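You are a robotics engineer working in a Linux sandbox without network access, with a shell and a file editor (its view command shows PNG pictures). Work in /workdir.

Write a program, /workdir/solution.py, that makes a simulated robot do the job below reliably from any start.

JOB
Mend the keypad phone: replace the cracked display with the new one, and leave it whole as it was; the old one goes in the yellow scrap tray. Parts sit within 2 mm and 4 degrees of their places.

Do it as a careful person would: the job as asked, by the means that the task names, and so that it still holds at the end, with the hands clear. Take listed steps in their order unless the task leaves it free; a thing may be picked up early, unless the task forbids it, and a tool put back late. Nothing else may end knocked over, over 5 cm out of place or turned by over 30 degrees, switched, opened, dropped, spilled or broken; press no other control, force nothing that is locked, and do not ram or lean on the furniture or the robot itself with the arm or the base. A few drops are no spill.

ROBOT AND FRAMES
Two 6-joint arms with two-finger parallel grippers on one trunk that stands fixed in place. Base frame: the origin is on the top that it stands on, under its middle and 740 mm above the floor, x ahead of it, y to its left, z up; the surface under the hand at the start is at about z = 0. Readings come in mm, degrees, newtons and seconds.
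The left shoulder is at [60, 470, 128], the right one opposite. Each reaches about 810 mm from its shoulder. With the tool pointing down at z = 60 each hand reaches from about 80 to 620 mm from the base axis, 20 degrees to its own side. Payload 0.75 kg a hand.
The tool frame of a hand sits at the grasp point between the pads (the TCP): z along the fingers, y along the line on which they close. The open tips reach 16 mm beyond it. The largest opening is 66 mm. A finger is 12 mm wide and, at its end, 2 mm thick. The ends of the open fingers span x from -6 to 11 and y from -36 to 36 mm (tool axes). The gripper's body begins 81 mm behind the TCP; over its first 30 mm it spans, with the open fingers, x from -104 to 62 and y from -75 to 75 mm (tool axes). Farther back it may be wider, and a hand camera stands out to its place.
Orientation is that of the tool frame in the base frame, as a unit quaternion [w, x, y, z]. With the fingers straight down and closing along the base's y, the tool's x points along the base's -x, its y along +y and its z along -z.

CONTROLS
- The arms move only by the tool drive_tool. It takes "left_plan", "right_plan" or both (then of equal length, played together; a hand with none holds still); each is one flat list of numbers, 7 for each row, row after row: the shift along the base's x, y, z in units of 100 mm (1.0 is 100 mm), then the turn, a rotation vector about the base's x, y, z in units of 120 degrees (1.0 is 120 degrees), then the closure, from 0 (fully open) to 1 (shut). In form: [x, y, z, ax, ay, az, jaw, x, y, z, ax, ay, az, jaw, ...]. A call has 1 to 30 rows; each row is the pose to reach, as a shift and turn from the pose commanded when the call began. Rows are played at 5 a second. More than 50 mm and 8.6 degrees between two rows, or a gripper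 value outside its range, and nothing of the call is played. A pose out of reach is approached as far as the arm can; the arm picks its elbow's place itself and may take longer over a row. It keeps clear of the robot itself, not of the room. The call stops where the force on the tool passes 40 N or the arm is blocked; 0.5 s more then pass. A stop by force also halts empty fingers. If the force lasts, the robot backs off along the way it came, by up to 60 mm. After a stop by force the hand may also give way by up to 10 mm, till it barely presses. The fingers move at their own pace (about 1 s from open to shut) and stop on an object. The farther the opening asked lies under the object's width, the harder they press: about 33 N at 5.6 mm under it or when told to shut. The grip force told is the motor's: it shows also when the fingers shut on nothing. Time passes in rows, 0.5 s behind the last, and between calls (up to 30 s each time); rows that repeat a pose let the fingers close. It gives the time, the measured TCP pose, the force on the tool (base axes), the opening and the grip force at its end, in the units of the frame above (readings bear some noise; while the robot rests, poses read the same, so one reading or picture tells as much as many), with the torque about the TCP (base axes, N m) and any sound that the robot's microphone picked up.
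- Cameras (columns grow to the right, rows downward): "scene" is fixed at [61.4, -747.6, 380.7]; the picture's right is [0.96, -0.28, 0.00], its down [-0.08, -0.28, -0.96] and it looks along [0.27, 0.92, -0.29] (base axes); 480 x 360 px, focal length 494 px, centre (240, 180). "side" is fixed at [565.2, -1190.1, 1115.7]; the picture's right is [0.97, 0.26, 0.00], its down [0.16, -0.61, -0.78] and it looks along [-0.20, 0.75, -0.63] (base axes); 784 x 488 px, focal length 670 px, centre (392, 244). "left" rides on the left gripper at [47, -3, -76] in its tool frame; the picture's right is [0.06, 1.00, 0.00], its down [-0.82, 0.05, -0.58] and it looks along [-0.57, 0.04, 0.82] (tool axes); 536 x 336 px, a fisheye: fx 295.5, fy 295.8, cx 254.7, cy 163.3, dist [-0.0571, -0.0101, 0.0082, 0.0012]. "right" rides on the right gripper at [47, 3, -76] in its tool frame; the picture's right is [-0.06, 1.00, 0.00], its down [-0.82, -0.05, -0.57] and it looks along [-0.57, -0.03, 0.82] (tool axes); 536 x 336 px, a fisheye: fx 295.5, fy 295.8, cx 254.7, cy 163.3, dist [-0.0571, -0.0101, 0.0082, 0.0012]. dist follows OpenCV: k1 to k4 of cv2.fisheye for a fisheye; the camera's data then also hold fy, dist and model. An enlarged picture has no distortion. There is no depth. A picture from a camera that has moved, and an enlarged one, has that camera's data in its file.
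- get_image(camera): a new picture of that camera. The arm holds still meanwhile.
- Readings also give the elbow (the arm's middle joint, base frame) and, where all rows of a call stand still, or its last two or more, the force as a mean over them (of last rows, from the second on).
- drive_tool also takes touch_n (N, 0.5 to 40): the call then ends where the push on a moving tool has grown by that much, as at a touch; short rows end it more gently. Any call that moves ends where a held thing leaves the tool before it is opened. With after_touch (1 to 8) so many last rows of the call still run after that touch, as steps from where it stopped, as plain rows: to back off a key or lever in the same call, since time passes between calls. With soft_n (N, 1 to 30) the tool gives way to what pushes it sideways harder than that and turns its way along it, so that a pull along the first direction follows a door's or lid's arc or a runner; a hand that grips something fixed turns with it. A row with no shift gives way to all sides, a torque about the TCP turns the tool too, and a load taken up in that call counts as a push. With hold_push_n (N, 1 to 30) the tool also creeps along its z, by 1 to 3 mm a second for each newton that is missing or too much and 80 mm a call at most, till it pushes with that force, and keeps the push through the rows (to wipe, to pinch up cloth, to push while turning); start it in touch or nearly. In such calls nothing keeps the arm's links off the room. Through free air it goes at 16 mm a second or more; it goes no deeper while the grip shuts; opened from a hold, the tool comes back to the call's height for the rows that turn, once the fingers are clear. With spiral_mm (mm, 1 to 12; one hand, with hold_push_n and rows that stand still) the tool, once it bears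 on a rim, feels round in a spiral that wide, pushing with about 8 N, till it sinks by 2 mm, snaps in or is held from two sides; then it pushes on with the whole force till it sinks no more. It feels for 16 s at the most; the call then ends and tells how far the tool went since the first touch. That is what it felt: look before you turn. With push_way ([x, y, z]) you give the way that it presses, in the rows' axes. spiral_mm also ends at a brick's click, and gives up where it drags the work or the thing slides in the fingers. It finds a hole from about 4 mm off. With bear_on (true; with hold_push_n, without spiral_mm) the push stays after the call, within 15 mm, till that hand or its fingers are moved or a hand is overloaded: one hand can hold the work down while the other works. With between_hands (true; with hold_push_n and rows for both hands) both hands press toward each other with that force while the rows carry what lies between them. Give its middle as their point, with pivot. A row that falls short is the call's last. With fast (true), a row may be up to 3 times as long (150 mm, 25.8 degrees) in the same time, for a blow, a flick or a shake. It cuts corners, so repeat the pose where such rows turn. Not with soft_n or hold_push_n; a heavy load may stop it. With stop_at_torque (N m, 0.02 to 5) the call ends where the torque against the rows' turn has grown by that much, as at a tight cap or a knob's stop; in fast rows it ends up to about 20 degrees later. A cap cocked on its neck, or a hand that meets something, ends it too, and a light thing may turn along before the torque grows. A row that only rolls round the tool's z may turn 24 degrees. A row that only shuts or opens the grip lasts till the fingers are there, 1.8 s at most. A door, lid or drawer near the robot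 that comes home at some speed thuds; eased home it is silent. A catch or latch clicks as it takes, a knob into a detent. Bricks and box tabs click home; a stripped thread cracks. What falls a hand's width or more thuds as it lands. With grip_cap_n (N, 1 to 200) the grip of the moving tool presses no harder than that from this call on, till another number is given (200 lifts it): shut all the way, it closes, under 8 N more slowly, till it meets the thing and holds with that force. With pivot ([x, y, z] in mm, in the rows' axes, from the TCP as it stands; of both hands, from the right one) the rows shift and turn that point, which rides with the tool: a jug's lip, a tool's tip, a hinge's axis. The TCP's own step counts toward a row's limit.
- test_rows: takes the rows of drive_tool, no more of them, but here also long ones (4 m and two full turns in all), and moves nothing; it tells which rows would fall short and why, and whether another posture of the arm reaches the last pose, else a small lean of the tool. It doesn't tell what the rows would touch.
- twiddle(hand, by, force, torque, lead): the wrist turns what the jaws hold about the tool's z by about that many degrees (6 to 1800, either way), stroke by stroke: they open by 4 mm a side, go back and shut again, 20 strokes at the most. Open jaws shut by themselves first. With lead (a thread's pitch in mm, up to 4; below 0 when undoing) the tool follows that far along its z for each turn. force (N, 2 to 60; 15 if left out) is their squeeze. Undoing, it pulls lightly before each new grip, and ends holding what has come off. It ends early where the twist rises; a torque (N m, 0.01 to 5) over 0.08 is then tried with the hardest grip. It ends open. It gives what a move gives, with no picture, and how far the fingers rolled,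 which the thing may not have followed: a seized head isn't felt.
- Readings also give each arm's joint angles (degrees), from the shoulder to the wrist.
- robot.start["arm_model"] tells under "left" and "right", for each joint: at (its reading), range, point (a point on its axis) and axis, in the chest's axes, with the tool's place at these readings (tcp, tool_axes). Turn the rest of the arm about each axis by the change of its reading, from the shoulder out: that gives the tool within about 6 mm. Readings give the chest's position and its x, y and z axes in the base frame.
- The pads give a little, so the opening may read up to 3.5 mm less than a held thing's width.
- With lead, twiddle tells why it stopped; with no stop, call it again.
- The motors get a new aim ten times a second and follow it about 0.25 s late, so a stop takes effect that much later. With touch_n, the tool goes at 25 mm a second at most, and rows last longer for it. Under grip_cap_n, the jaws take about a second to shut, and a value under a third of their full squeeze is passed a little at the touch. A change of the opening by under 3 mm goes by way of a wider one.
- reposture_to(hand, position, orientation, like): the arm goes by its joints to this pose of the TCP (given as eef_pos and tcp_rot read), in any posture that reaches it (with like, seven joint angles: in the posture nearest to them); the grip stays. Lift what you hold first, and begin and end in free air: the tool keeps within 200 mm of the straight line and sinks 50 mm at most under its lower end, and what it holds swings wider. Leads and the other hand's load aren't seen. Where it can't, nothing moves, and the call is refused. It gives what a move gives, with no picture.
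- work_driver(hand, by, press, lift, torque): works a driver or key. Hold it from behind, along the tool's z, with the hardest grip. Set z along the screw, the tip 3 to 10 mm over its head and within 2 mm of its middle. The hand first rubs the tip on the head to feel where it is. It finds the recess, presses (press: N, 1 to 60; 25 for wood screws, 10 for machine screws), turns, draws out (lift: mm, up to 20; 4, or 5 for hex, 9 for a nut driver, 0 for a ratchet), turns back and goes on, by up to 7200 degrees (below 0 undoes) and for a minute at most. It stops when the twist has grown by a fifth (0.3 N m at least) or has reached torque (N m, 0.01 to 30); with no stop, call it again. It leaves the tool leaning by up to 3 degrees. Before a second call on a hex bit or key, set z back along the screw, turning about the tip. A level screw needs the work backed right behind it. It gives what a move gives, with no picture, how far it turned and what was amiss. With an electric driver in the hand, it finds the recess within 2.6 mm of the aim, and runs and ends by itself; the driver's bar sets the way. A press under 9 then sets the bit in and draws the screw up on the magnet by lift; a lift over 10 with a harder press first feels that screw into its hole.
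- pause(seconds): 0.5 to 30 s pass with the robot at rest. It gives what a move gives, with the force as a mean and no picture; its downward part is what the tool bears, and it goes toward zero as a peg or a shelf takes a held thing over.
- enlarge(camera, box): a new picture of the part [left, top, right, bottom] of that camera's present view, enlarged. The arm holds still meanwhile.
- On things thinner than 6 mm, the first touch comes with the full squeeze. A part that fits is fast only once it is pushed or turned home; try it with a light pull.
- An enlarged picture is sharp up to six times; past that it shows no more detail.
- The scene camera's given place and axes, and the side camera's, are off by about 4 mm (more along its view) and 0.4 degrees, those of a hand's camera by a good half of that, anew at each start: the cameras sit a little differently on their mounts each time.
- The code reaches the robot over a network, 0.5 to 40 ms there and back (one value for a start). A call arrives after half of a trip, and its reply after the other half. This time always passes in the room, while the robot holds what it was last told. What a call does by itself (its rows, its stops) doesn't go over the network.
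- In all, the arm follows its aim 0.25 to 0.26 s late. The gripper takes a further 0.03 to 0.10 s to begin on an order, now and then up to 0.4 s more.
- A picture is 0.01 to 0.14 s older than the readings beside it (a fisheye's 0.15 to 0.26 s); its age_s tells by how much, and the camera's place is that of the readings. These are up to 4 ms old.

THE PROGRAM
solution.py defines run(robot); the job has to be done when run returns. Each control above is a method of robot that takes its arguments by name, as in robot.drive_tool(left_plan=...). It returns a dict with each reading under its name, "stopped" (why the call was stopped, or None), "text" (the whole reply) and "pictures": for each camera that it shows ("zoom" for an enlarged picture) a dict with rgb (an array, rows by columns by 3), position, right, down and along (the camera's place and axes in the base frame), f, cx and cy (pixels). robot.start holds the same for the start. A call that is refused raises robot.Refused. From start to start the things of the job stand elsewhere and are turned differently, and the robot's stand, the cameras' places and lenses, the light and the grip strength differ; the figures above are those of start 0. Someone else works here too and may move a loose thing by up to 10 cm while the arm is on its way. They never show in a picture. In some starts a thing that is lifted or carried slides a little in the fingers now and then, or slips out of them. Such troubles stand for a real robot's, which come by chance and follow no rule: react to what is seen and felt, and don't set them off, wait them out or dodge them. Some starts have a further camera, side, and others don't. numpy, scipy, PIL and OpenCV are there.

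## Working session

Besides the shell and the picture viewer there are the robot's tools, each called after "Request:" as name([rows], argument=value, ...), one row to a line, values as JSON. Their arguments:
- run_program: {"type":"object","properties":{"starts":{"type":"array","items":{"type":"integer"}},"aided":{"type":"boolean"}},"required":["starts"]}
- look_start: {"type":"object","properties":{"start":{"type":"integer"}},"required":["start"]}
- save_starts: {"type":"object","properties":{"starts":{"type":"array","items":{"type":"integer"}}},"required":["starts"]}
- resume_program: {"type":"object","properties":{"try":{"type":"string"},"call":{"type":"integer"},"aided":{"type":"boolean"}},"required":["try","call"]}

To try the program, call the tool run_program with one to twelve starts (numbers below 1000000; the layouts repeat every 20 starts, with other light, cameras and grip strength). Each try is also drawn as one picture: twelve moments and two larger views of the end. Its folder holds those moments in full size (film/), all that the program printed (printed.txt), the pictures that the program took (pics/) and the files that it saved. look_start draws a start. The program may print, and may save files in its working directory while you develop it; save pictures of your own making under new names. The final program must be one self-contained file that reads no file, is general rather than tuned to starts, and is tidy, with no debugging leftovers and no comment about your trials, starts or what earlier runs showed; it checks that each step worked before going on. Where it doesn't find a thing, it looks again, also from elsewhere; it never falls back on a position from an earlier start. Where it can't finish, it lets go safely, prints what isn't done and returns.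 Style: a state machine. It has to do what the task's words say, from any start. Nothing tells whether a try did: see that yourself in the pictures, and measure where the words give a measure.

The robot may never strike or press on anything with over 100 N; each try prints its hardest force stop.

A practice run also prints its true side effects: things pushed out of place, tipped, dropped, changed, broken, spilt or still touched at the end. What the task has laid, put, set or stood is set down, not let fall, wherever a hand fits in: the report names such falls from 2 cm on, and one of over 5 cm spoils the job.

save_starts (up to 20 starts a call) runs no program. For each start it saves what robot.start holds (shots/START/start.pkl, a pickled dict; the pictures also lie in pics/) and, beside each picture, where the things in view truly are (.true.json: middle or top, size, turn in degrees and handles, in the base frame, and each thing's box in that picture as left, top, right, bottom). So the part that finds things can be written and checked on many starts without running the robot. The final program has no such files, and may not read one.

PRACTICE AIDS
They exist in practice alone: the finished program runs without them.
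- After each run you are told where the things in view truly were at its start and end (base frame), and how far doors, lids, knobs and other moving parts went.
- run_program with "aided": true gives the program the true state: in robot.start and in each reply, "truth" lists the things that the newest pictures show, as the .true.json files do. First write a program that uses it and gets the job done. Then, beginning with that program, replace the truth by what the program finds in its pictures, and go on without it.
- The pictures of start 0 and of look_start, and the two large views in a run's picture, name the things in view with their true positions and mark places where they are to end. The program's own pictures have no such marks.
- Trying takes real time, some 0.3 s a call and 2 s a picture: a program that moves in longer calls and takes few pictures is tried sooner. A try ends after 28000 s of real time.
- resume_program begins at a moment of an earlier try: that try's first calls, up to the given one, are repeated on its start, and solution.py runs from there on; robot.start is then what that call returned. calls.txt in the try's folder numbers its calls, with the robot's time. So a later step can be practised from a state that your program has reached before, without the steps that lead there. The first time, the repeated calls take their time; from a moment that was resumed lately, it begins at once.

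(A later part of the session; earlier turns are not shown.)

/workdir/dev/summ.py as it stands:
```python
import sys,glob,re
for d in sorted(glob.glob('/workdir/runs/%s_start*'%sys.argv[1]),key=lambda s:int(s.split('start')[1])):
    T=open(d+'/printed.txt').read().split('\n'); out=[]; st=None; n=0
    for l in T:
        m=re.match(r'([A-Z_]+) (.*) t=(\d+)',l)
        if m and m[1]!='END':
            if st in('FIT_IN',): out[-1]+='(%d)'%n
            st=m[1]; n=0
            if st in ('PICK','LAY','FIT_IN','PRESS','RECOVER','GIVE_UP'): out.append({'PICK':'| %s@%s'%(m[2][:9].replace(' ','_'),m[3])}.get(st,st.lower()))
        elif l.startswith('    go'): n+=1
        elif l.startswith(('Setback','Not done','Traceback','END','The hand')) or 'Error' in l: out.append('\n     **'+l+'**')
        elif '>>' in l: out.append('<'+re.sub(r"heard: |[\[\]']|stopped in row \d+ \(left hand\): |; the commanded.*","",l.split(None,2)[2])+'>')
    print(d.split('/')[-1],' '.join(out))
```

Request:
run_program(starts=[0,1,2,3,4,5,6,7], aided=true)

```text
start 0: the program ran to its end; ended at 35 s after 22 calls; force stops 0; side effects: none; picture: runs/020_start0/film.png
truly, at the start (base frame, mm): new display middle [233.0, 170.0, 14.0], turned -90.0 degrees; front shell middle [263.0, -20.0, 24.0], turned -90.0 degrees; battery cover middle [263.0, -20.0, 29.0], turned -90.0 degrees; yellow scrap tray top [368.0, 195.0, 4.0], turned 90.0 degrees; scrap tray middle [368.0, 195.0, 12.0], turned -90.0 degrees; leaflet middle [580.0, -48.0, 133.0], turned -86.0 degrees; wide camera middle [335.0, -435.0, 15.0], turned -90.0 degrees; loudspeaker middle [279.0, -435.0, 15.0], turned -90.0 degrees; card reader middle [391.0, -435.0, 15.0], turned -90.0 degrees; headphone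 socket middle [223.0, -435.0, 16.0], turned -90.0 degrees; zoom camera middle [335.0, -493.0, 15.0], turned -90.0 degrees; camera bezel middle [391.0, -493.0, 15.0], turned -90.0 degrees; vibration motor middle [279.0, -493.0, 15.0], turned -90.0 degrees; small parts board middle [316.0, -493.0, 7.0], turned -90.0 degrees
truly, at the end (base frame, mm): new display middle [233.0, 170.0, 14.0], turned -90.0 degrees; front shell middle [263.0, -20.0, 24.0], turned -90.0 degrees; battery cover middle [263.0, -20.0, 29.0], turned -90.0 degrees; yellow scrap tray top [368.0, 195.0, 4.0], turned 90.0 degrees; scrap tray middle [368.0, 195.0, 12.0], turned -90.0 degrees; headphone socket middle [223.0, -435.0, 16.0], turned -90.0 degrees; loudspeaker middle [279.0, -435.0, 15.0], turned -90.0 degrees; wide camera middle [335.0, -435.0, 15.0], turned -90.0 degrees; earpiece middle [223.0, -493.0, 15.0], turned -90.0 degrees; vibration motor middle [279.0, -493.0, 15.0], turned -90.0 degrees; zoom camera middle [335.0, -493.0, 15.0], turned -90.0 degrees; card reader middle [391.0, -435.0, 15.0], turned -90.0 degrees; small parts board middle [316.0, -493.0, 7.0], turned -90.0 degrees; selfie camera middle [223.0, -551.0, 15.0], turned -90.0 degrees; camera bezel middle [391.0, -493.0, 15.0], turned -90.0 degrees; port board middle [279.0, -551.0, 15.0], turned -90.0 degrees
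.]
    go 10.6 [300. 290. 190.] miss [-0.6   1.2   2.9  -0.49  1.3   0.  ] F [ 0.8 -1.4  0. ] w 66.0
    go 12.4 [300. 290. 190.] miss [ 0.7  -0.4   0.6   0.    0.    0.16] F [ 1.4 -0.3  0.7] w 66.0
      #1 jig* n217 s0.81 at [264.13 -12.12   0.89  -1.98  -0.43 178.93]
      #1 jig* n101 s0.40 at [364.44 188.59  -3.23   0.03   0.51 178.85]
      #1 jig* n115 s0.47 at [363.13 208.13  16.26   5.16  -1.36  -0.87]
      #1 jig* n89 s0.33 at [265.47  75.62   1.78   0.4   -0.87  -0.7 ]
      #1 jig* n123 s0.46 at [264.78  24.44   0.96  -0.49  -1.04  -0.9 ]
Setback: a place is out of the arm's reach
RECOVER battery cover t=12 err [0. 0. 0. 0. 0. 0.]
    go 17.6 [ -30.69 -302.34  194.61] miss [-0.3   0.1  -0.1   0.16  0.16 -0.08] F [ 0.1  0.7 -1.7] w 66.0
FIND_GOAL battery cover t=18 err [0. 0. 0. 0. 0. 0.]
Setback: a place is out of the arm's reach
RECOVER battery cover t=19 err [0. 0. 0. 0. 0. 0.]
    go 21.3 [ -30.47 -302.26  200.01] miss [ 0.    0.   -1.8  -0.    0.16  0.  ] F [-1.9  0.8 -1. ] w 66.0
FIND_GOAL battery cover t=21 err [0. 0. 0. 0. 0. 0.]
Setback: a place is out of the arm's reach
RECOVER battery cover t=22 err [0. 0. 0. 0. 0. 0.]
    go 25.0 [ -30.67 -302.16  203.41] miss [ 0.    0.   -1.6   0.08  0.08  0.  ] F [-2.   2.  -1.5] w 66.0
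FIND_GOAL battery cover t=25 err [0. 0. 0. 0. 0. 0.]
Setback: a place is out of the arm's reach
RECOVER battery cover t=26 err [0. 0. 0. 0. 0. 0.]
    go 28.8 [ -30.83 -301.96  207.11] miss [-0.2   0.1  -1.6   0.08 -0.08 -0.  ] F [-1.4  1.5 -1.7] w 66.0
FIND_GOAL battery cover t=29 err [0. 0. 0. 0. 0. 0.]
Setback: a place is out of the arm's reach
RECOVER battery cover t=30 err [0. 0. 0. 0. 0. 0.]
    go 32.5 [ -30.83 -301.96  210.81] miss [-0.5   0.6  -2.2   0.16  0.16  0.08] F [-1.2  1.8 -2. ] w 66.0
FIND_GOAL battery cover t=32 err [0. 0. 0. 0. 0. 0.]
Setback: a place is out of the arm's reach
GIVE_UP battery cover t=34 err [0. 0. 0. 0. 0. 0.]
Not done: the battery cover is still to be laid aside.
Not done: the board with frame and battery is still to be laid aside.
Not done: the cracked display is still to be put in the scrap tray.
Not done: the new display is still to be fitted.
Not done: the board with frame and battery is still to be fitted.
Not done: the battery cover is still to be fitted.
WITHDRAW battery cover t=34 err [0. 0. 0. 0. 0. 0.]
    go 35.1 [ -30.37 -302.5   213.82] miss [ 0.  -0.1 -1.6  0.   0.   0. ] F [-1.6  0.9 -1.6] w 66.0
given mount sd [0.08 0.02 0.08]
END t=35 steps left 6, pictures 2

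start 1: the program ran to its end; ended at 35 s after 22 calls; force stops 0; side effects: none; picture: runs/020_start1/film.png
truly, at the start (base frame, mm): new display middle [233.0, 170.0, 14.0], turned -90.0 degrees; front shell middle [263.0, -20.0, 24.0], turned -90.0 degrees; battery cover middle [263.0, -20.0, 29.0], turned -90.0 degrees; yellow scrap tray top [368.0, 195.0, 4.0], turned 90.0 degrees; leaflet middle [572.0, -68.0, 133.0], turned -84.0 degrees; scrap tray middle [368.0, 195.0, 12.0], turned -90.0 degrees; wide camera middle [335.0, -435.0, 15.0], turned -90.0 degrees; loudspeaker middle [279.0, -435.0, 15.0], turned -90.0 degrees; card reader middle [391.0, -435.0, 15.0], turned -90.0 degrees; headphone socket middle [223.0, -435.0, 16.0], turned -90.0 degrees; zoom camera middle [335.0, -493.0, 15.0], turned -90.0 degrees; vibration motor middle [279.0, -493.0, 15.0], turned -90.0 degrees; camera bezel middle [391.0, -493.0, 15.0], turned -90.0 degrees; small parts board middle [316.0, -493.0, 7.0], turned -90.0 degrees; earpiece middle [223.0, -493.0, 15.0], turned -90.0 degrees
truly, at the end (base frame, mm): new display middle [233.0, 170.0, 14.0], turned -90.0 degrees; front shell middle [263.0, -20.0, 24.0], turned -90.0 degrees; battery cover middle [263.0, -20.0, 29.0], turned -90.0 degrees; yellow scrap tray top [368.0, 195.0, 4.0], turned 90.0 degrees; scrap tray middle [368.0, 195.0, 12.0], turned -90.0 degrees; headphone socket middle [223.0, -435.0, 16.0], turned -90.0 degrees; loudspeaker middle [279.0, -435.0, 15.0], turned -90.0 degrees; wide camera middle [335.0, -435.0, 15.0], turned -90.0 degrees; earpiece middle [223.0, -493.0, 15.0], turned -90.0 degrees; vibration motor middle [279.0, -493.0, 15.0], turned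 -90.0 degrees; card reader middle [391.0, -435.0, 15.0], turned -90.0 degrees; zoom camera middle [335.0, -493.0, 15.0], turned -90.0 degrees; small parts board middle [316.0, -493.0, 7.0], turned -90.0 degrees; camera bezel middle [391.0, -493.0, 15.0], turned -90.0 degrees; selfie camera middle [223.0, -551.0, 15.0], turned -90.0 degrees; port board middle [279.0, -551.0, 15.0], turned -90.0 degrees
 go 10.4 [300. 290. 190.] miss [-2.1   1.3   3.4  -0.41  1.54  0.16] F [ 0.4 -0.6  0.4] w 65.9
    go 12.3 [300. 290. 190.] miss [ 0.1  -0.3   0.2  -0.16  0.   -0.16] F [ 1.8 -2.   0.9] w 65.9
      #1 jig* n224 s0.84 at [ 266.21   -4.99   -3.28    0.22    2.42 -179.88]
      #1 jig* n197 s0.74 at [266.85  -9.18  -0.27  -3.13  -0.47   0.94]
      #1 jig* n117 s0.48 at [362.18 211.92   5.61   3.77  -0.56   0.11]
      #1 jig* n181 s0.68 at [266.34   1.34  -1.98   0.07  -1.27   0.26]
      #1 jig* n98 s0.37 at [265.2   85.61  -1.76  -0.39  -0.52   1.17]
Setback: a place is out of the arm's reach
RECOVER battery cover t=12 err [0. 0. 0. 0. 0. 0.]
    go 17.4 [ -34.12 -294.66  198.16] miss [-0.3   0.5  -1.4   0.24  0.08 -0.16] F [-1.2  1.  -1.7] w 65.9
FIND_GOAL battery cover t=17 err [0. 0. 0. 0. 0. 0.]
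Setback: a place is out of the arm's reach
RECOVER battery cover t=18 err [0. 0. 0. 0. 0. 0.]
    go 21.1 [ -34.01 -295.13  202.28] miss [-0.2   0.1  -2.1   0.08  0.08 -0.  ] F [-2.2  1.  -1.3] w 65.9
FIND_GOAL battery cover t=21 err [0. 0. 0. 0. 0. 0.]
Setback: a place is out of the arm's reach
RECOVER battery cover t=22 err [0. 0. 0. 0. 0. 0.]
    go 24.9 [ -34.1  -295.13  205.48] miss [-0.1  -0.1  -1.3   0.08  0.08 -0.  ] F [-1.2  1.7 -1.8] w 65.9
FIND_GOAL battery cover t=25 err [0. 0. 0. 0. 0. 0.]
Setback: a place is out of the arm's reach
RECOVER battery cover t=26 err [0. 0. 0. 0. 0. 0.]
    go 28.6 [ -34.28 -294.95  209.49] miss [ 0.3  0.  -1.   0.   0.   0. ] F [-2.6  1.7 -2.3] w 65.9
FIND_GOAL battery cover t=29 err [0. 0. 0. 0. 0. 0.]
Setback: a place is out of the arm's reach
RECOVER battery cover t=30 err [0. 0. 0. 0. 0. 0.]
    go 32.4 [ -34.78 -294.85  213.69] miss [ 0.   -0.2  -2.5   0.16  0.16 -0.  ] F [-3.1  1.1 -1.7] w 65.9
FIND_GOAL battery cover t=32 err [0. 0. 0. 0. 0. 0.]
Setback: a place is out of the arm's reach
GIVE_UP battery cover t=34 err [0. 0. 0. 0. 0. 0.]
Not done: the battery cover is still to be laid aside.
Not done: the board with frame and battery is still to be laid aside.
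Not done: the cracked display is still to be put in the scrap tray.
Not done: the new display is still to be fitted.
Not done: the board with frame and battery is still to be fitted.
Not done: the battery cover is still to be fitted.
WITHDRAW battery cover t=34 err [0. 0. 0. 0. 0. 0.]
    go 35.1 [ -34.83 -294.7   216.4 ] miss [ 1.3   0.9  -1.6   0.32 -0.   -0.  ] F [-2.5  1.9 -1.6] w 65.9
given mount sd [0.04 0.06 0.24]
END t=35 steps left 6, pictures 2

start 2: the program ran to its end; ended at 512 s after 386 calls; force stops 0; side effects: none; picture: runs/020_start2/film.png
truly, at the start (base frame, mm): new display middle [283.0, 270.0, 14.0], turned -90.0 degrees; front shell middle [313.0, 80.0, 24.0], turned -90.0 degrees; battery cover middle [313.0, 80.0, 29.0], turned -90.0 degrees; yellow scrap tray top [418.0, 295.0, 4.0], turned 90.0 degrees; scrap tray middle [418.0, 295.0, 12.0], turned -90.0 degrees; leaflet middle [608.0, 137.0, 133.0], turned -84.0 degrees; headphone socket middle [273.0, -335.0, 16.0], turned -90.0 degrees; loudspeaker middle [329.0, -335.0, 15.0], turned -90.0 degrees; wide camera middle [385.0, -335.0, 15.0], turned -90.0 degrees; card reader middle [441.0, -335.0, 15.0], turned -90.0 degrees; earpiece middle [273.0, -393.0, 15.0], turned -90.0 degrees; vibration motor middle [329.0, -393.0, 15.0], turned -90.0 degrees; zoom camera middle [385.0, -393.0, 15.0], turned -90.0 degrees; small parts board middle [366.0, -393.0, 7.0], turned -90.0 degrees
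truly, at the end (base frame, mm): new display middle [313.0, 106.0, 24.0], turned -90.0 degrees; front shell middle [313.0, 80.0, 24.0], turned -90.0 degrees; battery cover middle [313.0, 80.0, 29.0], turned -90.0 degrees; cracked display middle [429.0, 296.0, 6.0], turned -90.0 degrees; yellow scrap tray top [423.0, 294.0, 4.0], turned 90.0 degrees; headphone socket middle [273.0, -335.0, 16.0], turned -90.0 degrees; earpiece middle [273.0, -393.0, 15.0], turned -90.0 degrees; loudspeaker middle [329.0, -335.0, 15.0], turned -90.0 degrees; vibration motor middle [329.0, -393.0, 15.0], turned -90.0 degrees; selfie camera middle [273.0, -451.0, 15.0], turned -90.0 degrees; scrap tray middle [423.0, 294.0, 12.0], turned -90.0 degrees; port board middle [329.0, -451.0, 15.0], turned -90.0 degrees; wide camera middle [385.0, -335.0, 15.0], turned -90.0 degrees; zoom camera middle [385.0, -393.0, 15.0], turned -90.0 degrees; small parts board middle [366.0, -393.0, 7.0], turned -90.0 degrees; chip shield middle [385.0, -451.0, 15.0], turned -90.0 degrees
0.19 -0.    0.   -0.16] F [-0.5 -0.6 -1.2] w 47.1
    go 489.5 [-0.03 -0.97 45.21] miss [ 0.63  1.56 -1.56  0.59  0.1   0.31] F [-2.1  3.7 -0.7] w 47.1
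      #135 battery c n126 s0.97 at [ 0.74  1.72 38.57  0.48 -0.1   0.35]
      #135 jig n70 s0.99 at [-1.83 -1.08 -1.07  0.04  0.02 -0.1 ]
    go 492.3 [-0.1  -0.95 30.62] miss [ 1.59  0.    3.5   0.03 -0.19  0.13] F [0.3 1.2 7.8] w 47.1
      #136 battery c n130 s1.00 at [ 1.56 -0.13 28.86 -0.26 -0.03  0.06]
      #136 jig n67 s1.00 at [-0.25  0.26  0.17 -0.29 -0.23 -0.01]
    go 494.3 [-1.63 -0.52 29.81] miss [ 2.42 -0.64  4.41 -0.49 -0.44  0.04] F [ 3.3 -3.6  4.1] w 47.1
      #137 battery c n130 s1.00 at [ 0.93 -0.49 28.91 -0.17 -0.23 -0.12]
      #137 jig n69 s1.00 at [-0.21  0.21  0.08 -0.04 -0.07  0.09]
    go 496.3 [-2.57  0.06 29.96] miss [ 2.45 -0.69  1.68 -0.45 -0.38 -0.06] F [ 2.3 -1.9  2. ] w 47.1
      #138 battery c n130 s1.00 at [-0.01  0.24 26.39  1.06 -0.13 -0.12]
      #138 jig n68 s1.00 at [ 0.14  0.26 -0.46  0.06  0.06  0.03]
    go 498.1 [-2.44  0.05 27.98] miss [ 2.03 -0.52  0.82 -0.25 -0.52  0.03] F [ 2.2 -1.5  4.8] w 47.1
      #139 battery c n129 s0.99 at [-0.26  0.51 23.62  1.25 -0.25  0.09]
      #139 jig n72 s1.00 at [ 0.01 -0.16  0.41  0.06 -0.04 -0.13]
      >> 499.9 ['heard: snap']
    go 499.9 [-2.23 -0.5  24.33] miss [ 2.03 -0.08  2.77 -0.4  -0.23  0.09] F [-0.3  2.8  5.7] w 47.1
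      #140 battery c n130 s1.00 at [-0.18  0.2  21.98  0.03  0.23  0.09]
      #140 jig n80 s0.96 at [-0.16  0.17 -0.25 -0.13  0.23  0.05]
PUSH battery cover t=500 err [ 8.74 -5.15  0.43  3.02  2.25  0.02]
    go 503.8 [-1.89 -2.94 51.01] miss [ 0.   -0.2  -0.3   0.16  0.01 -0.16] F [ 0.2  0.3 -2.2] w 57.0
CHECK battery cover t=504 err [ 8.74 -5.15  0.43  3.02  2.25  0.02]
    go 506.9 [-2.09 -2.66 58.  ] miss [ 0.1  -0.2  -0.27  0.    0.    0.  ] F [ 0.6 -0.9 -2.4] w 66.0
    go 509.2 [-0.14 37.98 68.22] miss [ 0.62 -0.66  0.71 -0.16 -0.1  -0.24] F [ 1.7 -4.3  0.7] w 66.0
      #141 jig n214 s0.96 at [ 2.77  0.44  0.63  0.22 -0.15  0.02]
      #141 battery c n169 s0.93 at [-0.08 -0.07 21.89 -0.18 -0.07  0.17]
      T: new display [0, 26, 24] y0 t0; battery cover [0, 0, 29] y0 t0; scrap tray [110, 214, 12] y0 t0
FIND_GOAL  t=509 err [ 6.21 -5.4  -0.32  2.8   2.38 -0.01]
WITHDRAW  t=509 err [ 6.21 -5.4  -0.32  2.8   2.38 -0.01]
    go 511.8 [ -2.1   37.06 150.  ] miss [-0.2   0.3   0.16  0.17  0.    0.24] F [ 0.2 -0.2 -1.5] w 66.0
given mount sd [0.16 0.18 0.17]
END t=512 steps left 0, pictures 142

start 3: the program ran to its end; ended at 1574 s after 610 calls; force stops 0; side effects: none; picture: runs/020_start3/film.png
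truly, at the start (base frame, mm): new display middle [233.0, 270.0, 14.0], turned -90.0 degrees; front shell middle [263.0, 80.0, 24.0], turned -90.0 degrees; battery cover middle [263.0, 80.0, 29.0], turned -90.0 degrees; yellow scrap tray top [368.0, 295.0, 4.0], turned 90.0 degrees; speaker cover middle [403.0, -451.0, 9.0], turned -90.0 degrees; chip shield middle [335.0, -451.0, 15.0], turned -90.0 degrees; camera bezel middle [391.0, -393.0, 15.0], turned -90.0 degrees; zoom camera middle [335.0, -393.0, 15.0], turned -90.0 degrees; port board middle [279.0, -451.0, 15.0], turned -90.0 degrees; small parts board middle [316.0, -393.0, 7.0], turned -90.0 degrees; card reader middle [391.0, -335.0, 15.0], turned -90.0 degrees; vibration motor middle [279.0, -393.0, 15.0], turned -90.0 degrees; wide camera middle [335.0, -335.0, 15.0], turned -90.0 degrees; selfie camera middle [223.0, -451.0, 15.0], turned -90.0 degrees; loudspeaker middle [279.0, -335.0, 15.0], turned -90.0 degrees; earpiece middle [223.0, -393.0, 15.0], turned -90.0 degrees
truly, at the end (base frame, mm): new display middle [233.0, 270.0, 14.0], turned -90.0 degrees; keypad middle [263.0, 55.0, 24.0], turned -90.0 degrees; circuit board middle [213.0, 94.0, 8.0], turned -87.0 degrees; block battery middle [171.0, 68.0, 4.0], turned -94.0 degrees; front shell middle [263.0, 80.0, 24.0], turned -90.0 degrees; battery frame middle [172.0, 69.0, 2.0], turned -94.0 degrees; battery cover middle [348.0, 99.0, 7.0], turned -90.0 degrees; cracked display middle [263.0, 106.0, 24.0], turned -90.0 degrees; yellow scrap tray top [368.0, 295.0, 4.0], turned 90.0 degrees; headphone socket middle [223.0, -335.0, 16.0], turned -90.0 degrees; loudspeaker middle [279.0, -335.0, 15.0], turned -90.0 degrees;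 earpiece middle [223.0, -393.0, 15.0], turned -90.0 degrees; vibration motor middle [279.0, -393.0, 15.0], turned -90.0 degrees; wide camera middle [335.0, -335.0, 15.0], turned -90.0 degrees; zoom camera middle [335.0, -393.0, 15.0], turned -90.0 degrees; selfie camera middle [223.0, -451.0, 15.0], turned -90.0 degrees
5 board wit* n24 s1.00 at [  -7.68    4.2    28.28   -0.04    0.18 -177.56]
    go 1558.9 [-88.69 108.65 150.  ] miss [-0.37  0.56  0.85 -0.26 -0.24 -0.19] F [-0.3  2.2 -0.3] w 66.0
      #266 board wit* n122 s0.42 at [-46.07  13.58   6.34  -0.18  -2.28   6.14]
      #266 board wit* n124 s0.41 at [-88.07   4.88  -2.35  -0.77   0.09  -3.68]
      #266 board wit* n85 s0.40 at [-0.28 -2.54 20.38 -0.27 -2.78  4.3 ]
      #266 board wit* n96 s0.49 at [-18.31  40.61  -3.35  -0.8   -1.69  92.57]
      #266 board wit* n81 s0.27 at [-58.97  19.11  18.67  -0.97   0.79 -10.79]
    go 1564.8 [111.25 129.22 150.  ] miss [-0.77 -0.34  0.15  0.15  0.16 -0.2 ] F [-3.2  1.9 -0.6] w 66.0
      #267 board wit* n104 s0.35 at [90.02 43.12 43.84  5.88 -0.06  2.27]
      #267 board wit* n86 s0.29 at [ 89.9   21.92  19.93   2.41  -4.19 178.2 ]
      #267 board wit* n99 s0.54 at [ 20.86 -44.13  -6.75   2.86  -6.17 175.73]
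      #267 board wit* n64 s0.21 at [100.14 170.18   9.01   0.17  -0.25  87.69]
      #267 board wit* n70 s0.23 at [107.03 170.02   7.46   0.58   0.18 -87.25]
    go 1570.6 [-28.29 -31.18 150.  ] miss [-0.87 -0.54 -1.05 -0.09 -0.24 -0.19] F [-1.   4.3 -1.6] w 66.0
      #268 board wit* n130 s0.54 at [ 0.14 -2.96 21.51  1.04 -2.06  0.59]
      #268 board wit* n154 s0.80 at [-89.57   5.24  -3.02  -0.7   -1.03  -3.39]
      #268 board wit* n0 s0.00 at [-0.16 -9.65  2.    0.   -0.    4.16]
      #268 board wit* n53 s0.19 at [   0.07   -5.66   34.04    0.39   -2.97 -175.6 ]
      #268 board wit* n109 s0.42 at [ -2.29   2.93  29.53   4.28   4.09 178.18]
      T: new display [-30, 190, 14] y0 t0; circuit board [-50, 14, 8] y3 t11; block battery [-92, -12, 4] y-4 t0; battery frame [-91, -11, 2] y-4 t0; battery cover [85, 19, 7] y0 t0; cracked display [0, 26, 24] y0 t0
Setback: the board with frame and battery could not be measured
GIVE_UP board with frame and battery t=1571 err [ 3.73  1.86  1.05 -0.74  2.03 -0.03]
Not done: the board with frame and battery is still to be laid aside.
Not done: the cracked display is still to be put in the scrap tray.
Not done: the new display is still to be fitted.
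Not done: the board with frame and battery is still to be fitted.
Not done: the battery cover is still to be fitted.
WITHDRAW board with frame and battery t=1571 err [ 3.73  1.86  1.05 -0.74  2.03 -0.03]
    go 1574.0 [-29.08 -31.75 153.94] miss [-0.3   0.4  -1.7   0.25  0.08  0.16] F [-0.5  1.3 -1.1] w 66.0
given mount sd [0.16 0.17 0.14]
END t=1574 steps left 5, pictures 269

start 4: the program ran to its end; ended at 417 s after 247 calls; force stops 0; side effects: none; picture: runs/020_start4/film.png
truly, at the start (base frame, mm): new display middle [183.0, 220.0, 14.0], turned -90.0 degrees; front shell middle [213.0, 30.0, 24.0], turned -90.0 degrees; battery cover middle [213.0, 30.0, 29.0], turned -90.0 degrees; yellow scrap tray top [318.0, 245.0, 4.0], turned 90.0 degrees; leaflet middle [518.0, 71.0, 133.0], turned -89.0 degrees; scrap tray middle [318.0, 245.0, 12.0], turned -90.0 degrees; wide camera middle [285.0, -385.0, 15.0], turned -90.0 degrees; loudspeaker middle [229.0, -385.0, 15.0], turned -90.0 degrees; card reader middle [341.0, -385.0, 15.0], turned -90.0 degrees
truly, at the end (base frame, mm): new display middle [213.0, 56.0, 24.0], turned -90.0 degrees; front shell middle [213.0, 30.0, 24.0], turned -90.0 degrees; battery cover middle [213.0, 30.0, 29.0], turned -90.0 degrees; cracked display middle [317.0, 246.0, 6.0], turned -90.0 degrees; yellow scrap tray top [318.0, 245.0, 4.0], turned 90.0 degrees; loudspeaker middle [229.0, -385.0, 15.0], turned -90.0 degrees; wide camera middle [285.0, -385.0, 15.0], turned -90.0 degrees; headphone socket middle [173.0, -385.0, 16.0], turned -90.0 degrees; vibration motor middle [229.0, -443.0, 15.0], turned -90.0 degrees; scrap tray middle [318.0, 245.0, 12.0], turned -90.0 degrees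; card reader middle [341.0, -385.0, 15.0], turned -90.0 degrees; zoom camera middle [285.0, -443.0, 15.0], turned -90.0 degrees; earpiece middle [173.0, -443.0, 15.0], turned -90.0 degrees; small parts board middle [266.0, -443.0, 7.0], turned -90.0 degrees; camera bezel middle [341.0, -443.0, 15.0], turned -90.0 degrees; port board middle [229.0, -501.0, 15.0], turned -90.0 degrees
2]
      #53 jig n34 s1.00 at [ 2.17 -0.37 -0.29 -0.08  0.01 -0.11]
    go 396.1 [-0.02 -0.32 31.37] miss [ 0.6   0.8   3.1  -0.28 -0.36  0.02] F [-1.3  2.6  5.8] w 47.1
      #54 battery c n130 s1.00 at [ 0.7   0.78 28.59 -0.13 -0.33  0.03]
      #54 jig n71 s0.92 at [ 2.33 -0.42  0.14 -0.23 -0.49 -0.08]
    go 397.9 [ 1.1  -1.19 30.33] miss [-1.43 -0.15  3.59 -0.35 -0.03  0.19] F [-2.4  4.8  3.3] w 47.1
      #55 battery c n130 s1.00 at [-0.31 -1.15 28.05 -0.02 -0.01  0.13]
      #55 jig n66 s1.00 at [-0.26  0.21 -0.25  0.01  0.18  0.02]
    go 399.6 [ 1.22 -0.11 30.17] miss [-1.32 -1.12  1.4  -0.2  -0.06 -0.06] F [-1.9  0.8  4.5] w 47.1
      #56 battery c n131 s1.00 at [ 0.04 -0.6  25.84  2.37 -0.16 -0.15]
      #56 jig n72 s0.95 at [ 0.24  0.1  -0.31  0.21  0.33 -0.08]
    go 401.4 [ 1.5   0.37 28.02] miss [-1.54 -0.78  2.38 -0.27 -0.22 -0.04] F [-1.1  1.   3.3] w 47.1
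      #57 battery c n131 s1.00 at [ 0.14  0.2  24.68  2.32 -0.34 -0.08]
      #57 jig n74 s0.95 at [ 0.07  0.06  0.33 -0.14 -0.06  0.03]
    go 403.1 [ 1.42  0.31 26.22] miss [-1.7  -1.1   2.84 -0.36 -0.09 -0.15] F [-0.7 -0.1  6.3] w 47.1
      #58 battery c n130 s1.00 at [-0.14 -0.33 23.36  1.54 -0.1  -0.1 ]
      #58 jig n79 s0.94 at [-0.22 -0.07 -0.11 -0.13  0.15 -0.03]
      >> 404.9 ['heard: snap']
    go 404.9 [ 1.4   0.56 25.34] miss [-1.59 -0.78  2.62 -0.32 -0.16 -0.01] F [-0.8 -0.1  8. ] w 47.1
      #59 battery c n130 s1.00 at [-0.07  0.04 22.32  0.18 -0.13  0.11]
      #59 jig n75 s0.96 at [ 0.01  0.02  0.23  0.04 -0.13  0.14]
PUSH battery cover t=405 err [-4.86  2.73 -0.68 -1.35 -0.52 -0.1 ]
    go 408.8 [ 0.84 -0.15 50.8 ] miss [ 0.4  -0.6   0.3   0.08 -0.09 -0.16] F [ 0.1  0.2 -2.5] w 57.0
CHECK battery cover t=409 err [-4.86  2.73 -0.68 -1.35 -0.52 -0.1 ]
    go 411.8 [ 1.19 -0.31 58.  ] miss [ 0.6 -0.9  0.9  0.   0.   0. ] F [ 0.7  0.  -1.4] w 66.0
    go 414.1 [-0.02 38.04 68.08] miss [ 0.79 -1.29  1.74 -0.21 -0.07 -0.14] F [ 0.9 -4.2 -0.1] w 66.0
      #60 jig n216 s0.97 at [-2.21  0.1  -0.13  0.03  0.09 -0.03]
      #60 battery c n175 s0.97 at [-0.06 -0.12 21.83 -0.01  0.12 -0.01]
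      T: new display [0, 26, 24] y0 t0; battery cover [0, 0, 29] y0 t0; scrap tray [105, 215, 12] y0 t0
FIND_GOAL  t=414 err [-2.81  2.56 -0.56 -1.39 -0.61 -0.08]
WITHDRAW  t=414 err [-2.81  2.56 -0.56 -1.39 -0.61 -0.08]
    go 416.7 [  2.95  36.67 150.  ] miss [ 0.3  -0.3   1.52 -0.25 -0.23  0.25] F [-0.6 -0.1 -1.4] w 66.0
given mount sd [0.22 0.2  0.17]
END t=417 steps left 0, pictures 61

start 5: the program ran to its end; ended at 172 s after 100 calls; force stops 0; side effects: none; picture: runs/020_start5/film.png
truly, at the start (base frame, mm): new display middle [233.0, 170.0, 14.0], turned -90.0 degrees; front shell middle [263.0, -20.0, 24.0], turned -90.0 degrees; battery cover middle [263.0, -20.0, 29.0], turned -90.0 degrees; yellow scrap tray top [368.0, 195.0, 4.0], turned 90.0 degrees; scrap tray middle [368.0, 195.0, 12.0], turned -90.0 degrees; leaflet middle [581.0, 19.0, 133.0], turned -91.0 degrees; wide camera middle [335.0, -435.0, 15.0], turned -90.0 degrees; card reader middle [391.0, -435.0, 15.0], turned -90.0 degrees; loudspeaker middle [279.0, -435.0, 15.0], turned -90.0 degrees; headphone socket middle [223.0, -435.0, 16.0], turned -90.0 degrees; zoom camera middle [335.0, -493.0, 15.0], turned -90.0 degrees; camera bezel middle [391.0, -493.0, 15.0], turned -90.0 degrees
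truly, at the end (base frame, mm): new display middle [233.0, 170.0, 14.0], turned -90.0 degrees; keypad middle [263.0, -45.0, 24.0], turned -90.0 degrees; circuit board middle [179.0, -4.0, 3.0], turned -89.0 degrees; block battery middle [180.0, -24.0, 5.0], turned -89.0 degrees; front shell middle [263.0, -20.0, 24.0], turned -90.0 degrees; battery frame middle [180.0, -22.0, 3.0], turned -89.0 degrees; battery cover middle [347.0, 2.0, 7.0], turned -90.0 degrees; cracked display middle [263.0, 6.0, 24.0], turned -90.0 degrees; yellow scrap tray top [368.0, 195.0, 4.0], turned 90.0 degrees; headphone socket middle [223.0, -435.0, 16.0], turned -90.0 degrees; loudspeaker middle [279.0, -435.0, 15.0], turned -90.0 degrees; scrap tray middle [368.0, 195.0, 12.0], turned -90.0 degrees; wide camera middle [335.0, -435.0, 15.0], turned -90.0 degrees; earpiece middle [223.0, -493.0, 15.0], turned -90.0 degrees; vibration motor middle [279.0, -493.0, 15.0], turned -90.0 degrees; zoom camera middle [335.0, -493.0, 15.0], turned -90.0 degrees
39] F [ 1.5 -2.1  0.8] w 66.0
      #16 scrap tra* n110 s0.92 at [ 117.43  220.98   -4.59   -0.19    1.83 -179.51]
      #16 scrap tra* n111 s0.93 at [ 117.41  221.02   -4.51   -0.13    1.87 -179.48]
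      #16 scrap tra* n111 s0.93 at [ 117.41  221.01   -4.53   -0.16    1.85 -179.51]
      #16 scrap tra* n77 s0.52 at [-12.39  56.12   5.64   4.17  -4.83  88.65]
      #16 scrap tra* n83 s0.56 at [44.85 65.72 17.76  4.32 -2.85 89.77]
Setback: a place is out of the arm's reach
RECOVER cracked display t=150 err [ 7.88  0.37  2.5   0.36  3.16 -0.03]
    go 154.3 [ 41.03 313.22 202.27] miss [-0.4   0.6  -0.6   0.16  0.16  0.08] F [-1.4  1.8 -1.9] w 66.0
FIND_GOAL cracked display t=154 err [ 7.88  0.37  2.5   0.36  3.16 -0.03]
Setback: a place is out of the arm's reach
RECOVER cracked display t=155 err [ 7.88  0.37  2.5   0.36  3.16 -0.03]
    go 158.1 [ 40.79 313.57 207.18] miss [-0.6   1.4  -2.1   0.48  0.16 -0.09] F [-0.8  2.  -1.8] w 66.0
FIND_GOAL cracked display t=158 err [ 7.88  0.37  2.5   0.36  3.16 -0.03]
Setback: a place is out of the arm's reach
RECOVER cracked display t=159 err [ 7.88  0.37  2.5   0.36  3.16 -0.03]
    go 161.9 [ 40.31 314.9  210.61] miss [-0.3   1.1  -0.8   0.32  0.16 -0.01] F [-1.7  1.5 -2.6] w 66.0
FIND_GOAL cracked display t=162 err [ 7.88  0.37  2.5   0.36  3.16 -0.03]
Setback: a place is out of the arm's reach
RECOVER cracked display t=163 err [ 7.88  0.37  2.5   0.36  3.16 -0.03]
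    go 165.8 [ 40.24 315.89 215.34] miss [-0.3   0.2  -2.    0.08  0.25 -0.08] F [-1.1  1.5 -1.7] w 66.0
FIND_GOAL cracked display t=166 err [ 7.88  0.37  2.5   0.36  3.16 -0.03]
Setback: a place is out of the arm's reach
RECOVER cracked display t=167 err [ 7.88  0.37  2.5   0.36  3.16 -0.03]
    go 169.6 [ 40.09 315.9  218.84] miss [-0.4   0.3  -0.8   0.08  0.08  0.08] F [-1.1  1.3 -1.5] w 66.0
FIND_GOAL cracked display t=170 err [ 7.88  0.37  2.5   0.36  3.16 -0.03]
Setback: a place is out of the arm's reach
GIVE_UP cracked display t=171 err [ 7.88  0.37  2.5   0.36  3.16 -0.03]
Not done: the cracked display is still to be put in the scrap tray.
Not done: the new display is still to be fitted.
Not done: the board with frame and battery is still to be fitted.
Not done: the battery cover is still to be fitted.
WITHDRAW cracked display t=171 err [ 7.88  0.37  2.5   0.36  3.16 -0.03]
    go 172.3 [ 39.77 316.13 223.24] miss [ 0.2   0.9  -0.2   0.32  0.   -0.01] F [-0.5  1.6 -2.4] w 66.0
given mount sd [0.16 0.18 0.11]
END t=172 steps left 4, pictures 17

start 6: the program ran to its end; ended at 328 s after 208 calls; force stops 0; side effects: none; picture: runs/020_start6/film.png
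truly, at the start (base frame, mm): new display middle [233.0, 170.0, 14.0], turned -90.0 degrees; front shell middle [263.0, -20.0, 24.0], turned -90.0 degrees; battery cover middle [263.0, -20.0, 29.0], turned -90.0 degrees; yellow scrap tray top [368.0, 195.0, 4.0], turned 90.0 degrees; scrap tray middle [368.0, 195.0, 12.0], turned -90.0 degrees; leaflet middle [566.0, 39.0, 133.0], turned -85.0 degrees; loudspeaker middle [279.0, -435.0, 15.0], turned -90.0 degrees; wide camera middle [335.0, -435.0, 15.0], turned -90.0 degrees; headphone socket middle [223.0, -435.0, 16.0], turned -90.0 degrees
truly, at the end (base frame, mm): new display middle [263.0, 6.0, 24.0], turned -90.0 degrees; front shell middle [263.0, -20.0, 24.0], turned -90.0 degrees; battery cover middle [263.0, -20.0, 29.0], turned -90.0 degrees; cracked display middle [370.0, 193.0, 6.0], turned -90.0 degrees; yellow scrap tray top [369.0, 195.0, 4.0], turned 90.0 degrees; headphone socket middle [223.0, -435.0, 16.0], turned -90.0 degrees; loudspeaker middle [279.0, -435.0, 15.0], turned -90.0 degrees; scrap tray middle [369.0, 195.0, 12.0], turned -90.0 degrees; wide camera middle [335.0, -435.0, 15.0], turned -90.0 degrees; earpiece middle [223.0, -493.0, 15.0], turned -90.0 degrees; vibration motor middle [279.0, -493.0, 15.0], turned -90.0 degrees; zoom camera middle [335.0, -493.0, 15.0], turned -90.0 degrees; card reader middle [391.0, -435.0, 15.0], turned -90.0 degrees; small parts board middle [316.0, -493.0, 7.0], turned -90.0 degrees; leaflet middle [566.0, 39.0, 133.0], turned -85.0 degrees; selfie camera middle [223.0, -551.0, 15.0], turned -90.0 degrees
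   #56 jig n73 s0.97 at [ 0.07  0.02 -0.13  0.08  0.08  0.06]
    go 305.5 [-3.86  0.54 23.11] miss [ 3.64  0.9   3.54  0.02 -0.43  0.09] F [-0.4  4.1  3.3] w 47.0
      #57 battery c n126 s1.00 at [-0.05 -0.3  23.14  0.49 -0.3  -0.18]
      #57 jig n72 s0.97 at [-0.03 -0.05 -0.06 -0.09  0.07 -0.06]
    go 307.5 [-0.02  1.69 43.51] miss [-0.07 -1.49  0.37  0.02 -0.12 -0.2 ] F [ 0.6 -0.7 -2. ] w 47.0
      #58 battery c n125 s0.99 at [ 0.   -1.47 40.42  0.02 -0.28 -0.19]
      #58 jig n29 s1.00 at [-0.18 -0.31  0.34 -0.05  0.03  0.01]
    go 310.3 [-0.07  1.68 28.96] miss [-0.27  0.03  2.02  0.1  -0.36 -0.19] F [ 0.1 -0.6  0.9] w 47.0
      #59 battery c n126 s1.00 at [-0.19  0.05 27.47  0.07 -0.23 -0.2 ]
      #59 jig n67 s1.00 at [-0.14  0.08 -0.03 -0.01 -0.15 -0.03]
    go 312.1 [-0.1   1.71 26.96] miss [ 0.22  0.21 -0.05  0.03 -0.29 -0.13] F [ 1.2 -2.6  1.8] w 47.0
      #60 battery c n126 s1.00 at [ 0.25  0.23 23.41  0.01 -0.13 -0.01]
      #60 jig n71 s0.99 at [ 0.21 -0.23  0.19  0.07  0.07  0.03]
    go 313.9 [-0.1   1.32 22.68] miss [ 0.15  0.19  3.75 -0.21 -0.36 -0.02] F [-1.2  1.8  2.8] w 47.0
      #61 battery c n126 s1.00 at [ 0.18 -0.26 22.91 -0.22 -0.19  0.13]
      #61 jig n71 s0.99 at [-0.11  0.03 -0.08  0.05  0.05  0.05]
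      >> 315.7 ['heard: snap']
    go 315.7 [-0.31  1.54 22.45] miss [-0.17  0.78  3.06 -0.1  -0.25 -0.01] F [-2.   4.7  3.1] w 47.0
      #62 battery c n126 s1.00 at [-0.37  0.6  22.   -0.1  -0.06  0.08]
      #62 jig n72 s0.99 at [-0.42  0.26 -0.13 -0.03  0.02 -0.05]
PUSH battery cover t=316 err [ 1.05  0.49 -0.45 -0.15 -0.33  0.1 ]
    go 320.1 [-0.11  2.31 50.63] miss [ 0.3   0.    1.5   0.08 -0.08 -0.08] F [ 0.1  0.6 -1.2] w 57.0
CHECK battery cover t=320 err [ 1.05  0.49 -0.45 -0.15 -0.33  0.1 ]
    go 323.0 [ 0.43  1.65 58.  ] miss [-0.1   0.1   0.82  0.    0.    0.  ] F [ 0.7 -0.3 -2.1] w 65.9
    go 325.4 [-0.04 38.33 68.13] miss [-0.8   0.27  2.52 -0.24 -0.08  0.21] F [ 2.5 -5.6 -0.9] w 65.9
      #63 jig n210 s0.97 at [ 0.77  0.27  0.17 -0.09  0.16  0.04]
      #63 battery c n176 s0.97 at [-0.13 -0.   22.05  0.07  0.11  0.17]
      T: new display [0, 26, 24] y0 t0; battery cover [0, 0, 29] y0 t0; scrap tray [106, 215, 12] y0 t0
FIND_GOAL  t=325 err [ 0.07  0.07 -0.57 -0.06 -0.49  0.06]
WITHDRAW  t=325 err [ 0.07  0.07 -0.57 -0.06 -0.49  0.06]
    go 328.0 [ -1.77  38.18 150.  ] miss [ 0.4  -0.8   0.52 -0.08 -0.08 -0.  ] F [ 0.4  0.2 -1.3] w 65.9
given mount sd [0.14 0.17 0.16]
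END t=328 steps left 0, pictures 64

start 7: the program ran to its end; ended at 36 s after 22 calls; force stops 0; side effects: none; picture: runs/020_start7/film.png
truly, at the start (base frame, mm): new display middle [183.0, 220.0, 14.0], turned -85.0 degrees; front shell middle [213.0, 30.0, 24.0], turned -90.0 degrees; battery cover middle [213.0, 30.0, 29.0], turned -90.0 degrees; yellow scrap tray top [318.0, 245.0, 4.0], turned 90.0 degrees; leaflet middle [501.0, 59.0, 133.0], turned -89.0 degrees; scrap tray middle [318.0, 245.0, 12.0], turned -90.0 degrees; card reader middle [341.0, -385.0, 15.0], turned -90.0 degrees; wide camera middle [285.0, -385.0, 15.0], turned -90.0 degrees; loudspeaker middle [229.0, -385.0, 15.0], turned -90.0 degrees
truly, at the end (base frame, mm): new display middle [183.0, 220.0, 14.0], turned -85.0 degrees; front shell middle [213.0, 30.0, 24.0], turned -90.0 degrees; battery cover middle [213.0, 30.0, 29.0], turned -90.0 degrees; yellow scrap tray top [318.0, 245.0, 4.0], turned 90.0 degrees; scrap tray middle [318.0, 245.0, 12.0], turned -90.0 degrees; loudspeaker middle [229.0, -385.0, 15.0], turned -90.0 degrees; wide camera middle [285.0, -385.0, 15.0], turned -90.0 degrees; headphone socket middle [173.0, -385.0, 16.0], turned -90.0 degrees; vibration motor middle [229.0, -443.0, 15.0], turned -90.0 degrees; zoom camera middle [285.0, -443.0, 15.0], turned -90.0 degrees; card reader middle [341.0, -385.0, 15.0], turned -90.0 degrees; earpiece middle [173.0, -443.0, 15.0], turned -90.0 degrees; small parts board middle [266.0, -443.0, 7.0], turned -90.0 degrees; camera bezel middle [341.0, -443.0, 15.0], turned -90.0 degrees; port board middle [229.0, -501.0, 15.0], turned -90.0 degrees; chip shield middle [285.0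, -501.0, 15.0], turned -90.0 degrees
. 190.] miss [-0.9   0.2   4.2  -0.81  0.65  0.16] F [ 1.5 -1.6  2.1] w 65.9
    go 12.9 [300. 290. 190.] miss [ 0.4  -0.4  -4.9   0.32  0.65 -0.32] F [ 0.7 -1.   2.1] w 65.9
      #1 jig* n107 s0.40 at [ 303.84  233.25    4.55   -0.15   -5.39 -177.45]
      #1 jig* n111 s0.42 at [ 321.32  234.6     7.37   -1.11    2.71 -177.58]
      #1 jig* n209 s0.78 at [ 215.7    24.14   17.34   -1.01   -3.25 -178.17]
      #1 jig* n98 s0.38 at [187.89  12.87 -36.06  -1.2   -0.51   1.27]
      #1 jig* n125 s0.47 at [ 188.14  -18.02  -36.04    1.91    2.09 -179.89]
Setback: a place is out of the arm's reach
RECOVER battery cover t=13 err [0. 0. 0. 0. 0. 0.]
    go 18.1 [ -92.4  -262.98  171.89] miss [-1.2   1.3  -2.   -0.   -0.16 -0.  ] F [ 0.   0.5 -1.7] w 65.9
FIND_GOAL battery cover t=18 err [0. 0. 0. 0. 0. 0.]
Setback: a place is out of the arm's reach
RECOVER battery cover t=19 err [0. 0. 0. 0. 0. 0.]
    go 21.9 [ -91.67 -263.9   175.59] miss [-0.5   1.2  -1.4   0.08 -0.08 -0.  ] F [ 0.3 -0.5 -2.4] w 65.9
FIND_GOAL battery cover t=22 err [0. 0. 0. 0. 0. 0.]
Setback: a place is out of the arm's reach
RECOVER battery cover t=23 err [0. 0. 0. 0. 0. 0.]
    go 25.8 [ -91.43 -264.83  179.99] miss [-0.7  0.9  0.   0.   0.   0. ] F [ 0.6 -0.1 -1.1] w 65.9
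FIND_GOAL battery cover t=26 err [0. 0. 0. 0. 0. 0.]
Setback: a place is out of the arm's reach
RECOVER battery cover t=27 err [0. 0. 0. 0. 0. 0.]
    go 29.6 [ -90.85 -265.65  185.39] miss [-0.5   0.9  -1.3   0.41  0.08 -0.  ] F [-1.4  2.  -1.1] w 65.9
FIND_GOAL battery cover t=30 err [0. 0. 0. 0. 0. 0.]
Setback: a place is out of the arm's reach
RECOVER battery cover t=31 err [0. 0. 0. 0. 0. 0.]
    go 33.5 [ -90.68 -266.44  189.52] miss [ 0.    0.1  -1.3   0.08  0.08  0.  ] F [-2.3  1.3 -1.6] w 65.9
FIND_GOAL battery cover t=34 err [0. 0. 0. 0. 0. 0.]
Setback: a place is out of the arm's reach
GIVE_UP battery cover t=35 err [0. 0. 0. 0. 0. 0.]
Not done: the battery cover is still to be laid aside.
Not done: the board with frame and battery is still to be laid aside.
Not done: the cracked display is still to be put in the scrap tray.
Not done: the new display is still to be fitted.
Not done: the board with frame and battery is still to be fitted.
Not done: the battery cover is still to be fitted.
WITHDRAW battery cover t=35 err [0. 0. 0. 0. 0. 0.]
    go 36.2 [ -90.75 -266.46  193.42] miss [-0.6   0.4  -2.1   0.08  0.24  0.  ] F [-0.6  2.5 -1.7] w 65.9
given mount sd [0.   0.05 0.22]
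END t=36 steps left 6, pictures 2
```

```bash
cd /workdir && python dev/summ.py 020 | grep -v "Not done\|out of the arm" | cut -c1-700 | head -40; grep -n -B12 -A8 "left the" runs/020_start3/printed.txt | cut -c1-230 | head -60
```

```text
020_start0 
     **END t=35 steps left 6, pictures 2**
020_start1 
     **END t=35 steps left 6, pictures 2**
020_start2 | battery_c@30 <pop> lay | board_wit@75 <pop> lay | cracked_d@135 lay | new_displ@181 fit_in 
     **Setback: the new display did not go into its seat**(42) recover <"the force on the tool changed by as much as was asked> | new_displ@288 fit_in 
     **Setback: the new display did not go into its seat**(40) recover <"the force on the tool changed by as much as was asked> | new_displ@388 fit_in(10) | board_wit@432 fit_in <snap>(5) | battery_c@471 fit_in <snap>(7) 
     **END t=512 steps left 0, pictures 142**
020_start3 | battery_c@30 <pop> lay | board_wit@76 <pop> lay <the held thing left the tool> 
     **Setback: the board with frame and battery left the fingers** recover 
     **Setback: the board with frame and battery could not be measured** recover 
     **Setback: the board with frame and battery could not be measured** recover 
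     **Setback: the board with frame and battery could not be measured** recover 
     **Setback: the board with frame and battery could not be measured** recover 
     **Setback: the board with frame and battery could not be measured** give_up 
     **END t=1574 steps left 5, pictures 269**
020_start4 | battery_c@31 <pop> lay | board_wit@71 
     **Setback: the fingers did not get down beside the board with frame and battery** recover | board_wit@167 <pop> lay | cracked_d@228 lay | new_displ@274 fit_in(4) | board_wit@306 fit_in <snap> <pop> <snap>(12) | battery_c@368 fit_in <snap>(8) 
     **END t=417 steps left 0, pictures 61**
020_start5 | battery_c@31 <pop> lay | board_wit@99 <pop> lay 
     **END t=172 steps left 4, pictures 17**
020_start6 | battery_c@33 <pop> lay | board_wit@82 <pop> lay | cracked_d@143 lay | new_displ@184 fit_in(9) | board_wit@226 fit_in <snap>(8) | battery_c@269 fit_in <snap>(14) 
     **END t=328 steps left 0, pictures 64**
020_start7 
     **END t=36 steps left 6, pictures 2**
56-    go 81.8 [  0.01 -12.43  39.02] miss [ 0.08  0.62 -0.84 -0.48 -0.1   0.01] F [-0.5 -0.8  1.2] w 49.7
57-      #12 jig n126 s0.97 at [-0.3  -0.45 -0.62 -0.17 -0.06 -0.06]
58-      #12 board wit n207 s0.92 at [-0.04 -0.06 25.83 -0.29 -0.11  0.02]
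59-    go 84.0 [ -0.03 -12.07  24.39] miss [-0.21 -0.34 -0.63 -0.26  0.05  0.23] F [-0.1  0.2  1.4] w 49.7
60-    go 86.1 [ -0.03 -12.07  36.39] miss [-0.11  0.36 -0.93  0.13  0.13 -0.43] F [ 0.1  0.4 -1.7] w 49.7
61-    go 88.3 [ -0.03 -12.07  24.39] miss [-0.11  0.66 -0.33  0.14  0.13 -0.1 ] F [0.  0.2 1.6] w 49.7
62-      >> 92.2 ['heard: pop']
63-    go 92.2 [ -0.08 -11.13  36.98] miss [-0.7  -0.5  -2.2  -0.17  0.16 -0.32] F [ 0.2 -0.4 -2.1] w 39.9
64-      #13 board wit n186 s0.85 at [-0.68 -0.55 37.51 -0.49  0.12 -0.35]
65-      #13 jig n75 s0.94 at [-0.12 -0.08  0.04 -0.03 -0.02  0.03]
66-      T: new display [-30, 190, 14] y0 t0; circuit board [0, 0, 41] y0 t0; block battery [-1, -20, 43] y0 t0; battery frame [-1, -18, 42] y0 t0; battery cover [85, 19, 7] y0 t0; scrap tray [105, 215, 12] y0 t0
67-LAY board with frame and battery t=92 err [ 3.8   2.42  1.74 -0.61  1.99  0.21]
68:      >> 94.5 ['stopped in row 9 (left hand): the held thing left the tool; the commanded pose is now the measured one']
69-    go 94.5 [-84.05   8.89  34.16] miss [ 3.83 -0.52  0.9  -0.05  0.23  0.1 ] F [-0.2  2.9 -0.5] w 0.0
70:Setback: the board with frame and battery left the fingers
71-RECOVER board with frame and battery t=94 err [ 3.8   2.42  1.74 -0.61  1.99  0.21]
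72-    go 98.6 [-79.76   8.59  58.  ] miss [ 0.1  -0.4  -2.33 -0.01 -0.16 -0.32] F [-0.7 -0.7 -2.5] w 50.4
73-FIND_GOAL board with frame and battery t=99 err [ 3.8   2.42  1.74 -0.61  1.99  0.21]
74-    go 103.7 [  0. 135. 190.] miss [ 1.24 -1.08  1.04  0.12  0.12 -0.12] F [ 0.5 -0.6 -1.3] w 66.0
75-FIND_PART board with frame and battery t=104 err [ 3.8   2.42  1.74 -0.61  1.99  0.21]
76-    go 108.1 [-0.33 31.51 77.08] miss [ 1.19 -0.39  0.96 -0.36 -0.2   0.44] F [-0.9  2.6 -0.4] w 66.0
77-      #15 jig n182 s0.83 at [ 0.24  0.78  0.63  0.14 -0.04  0.24]
78-      #15 board wit n63 s0.21 at [-0.11 -8.12 23.33 -4.73 -0.77  0.76]
```

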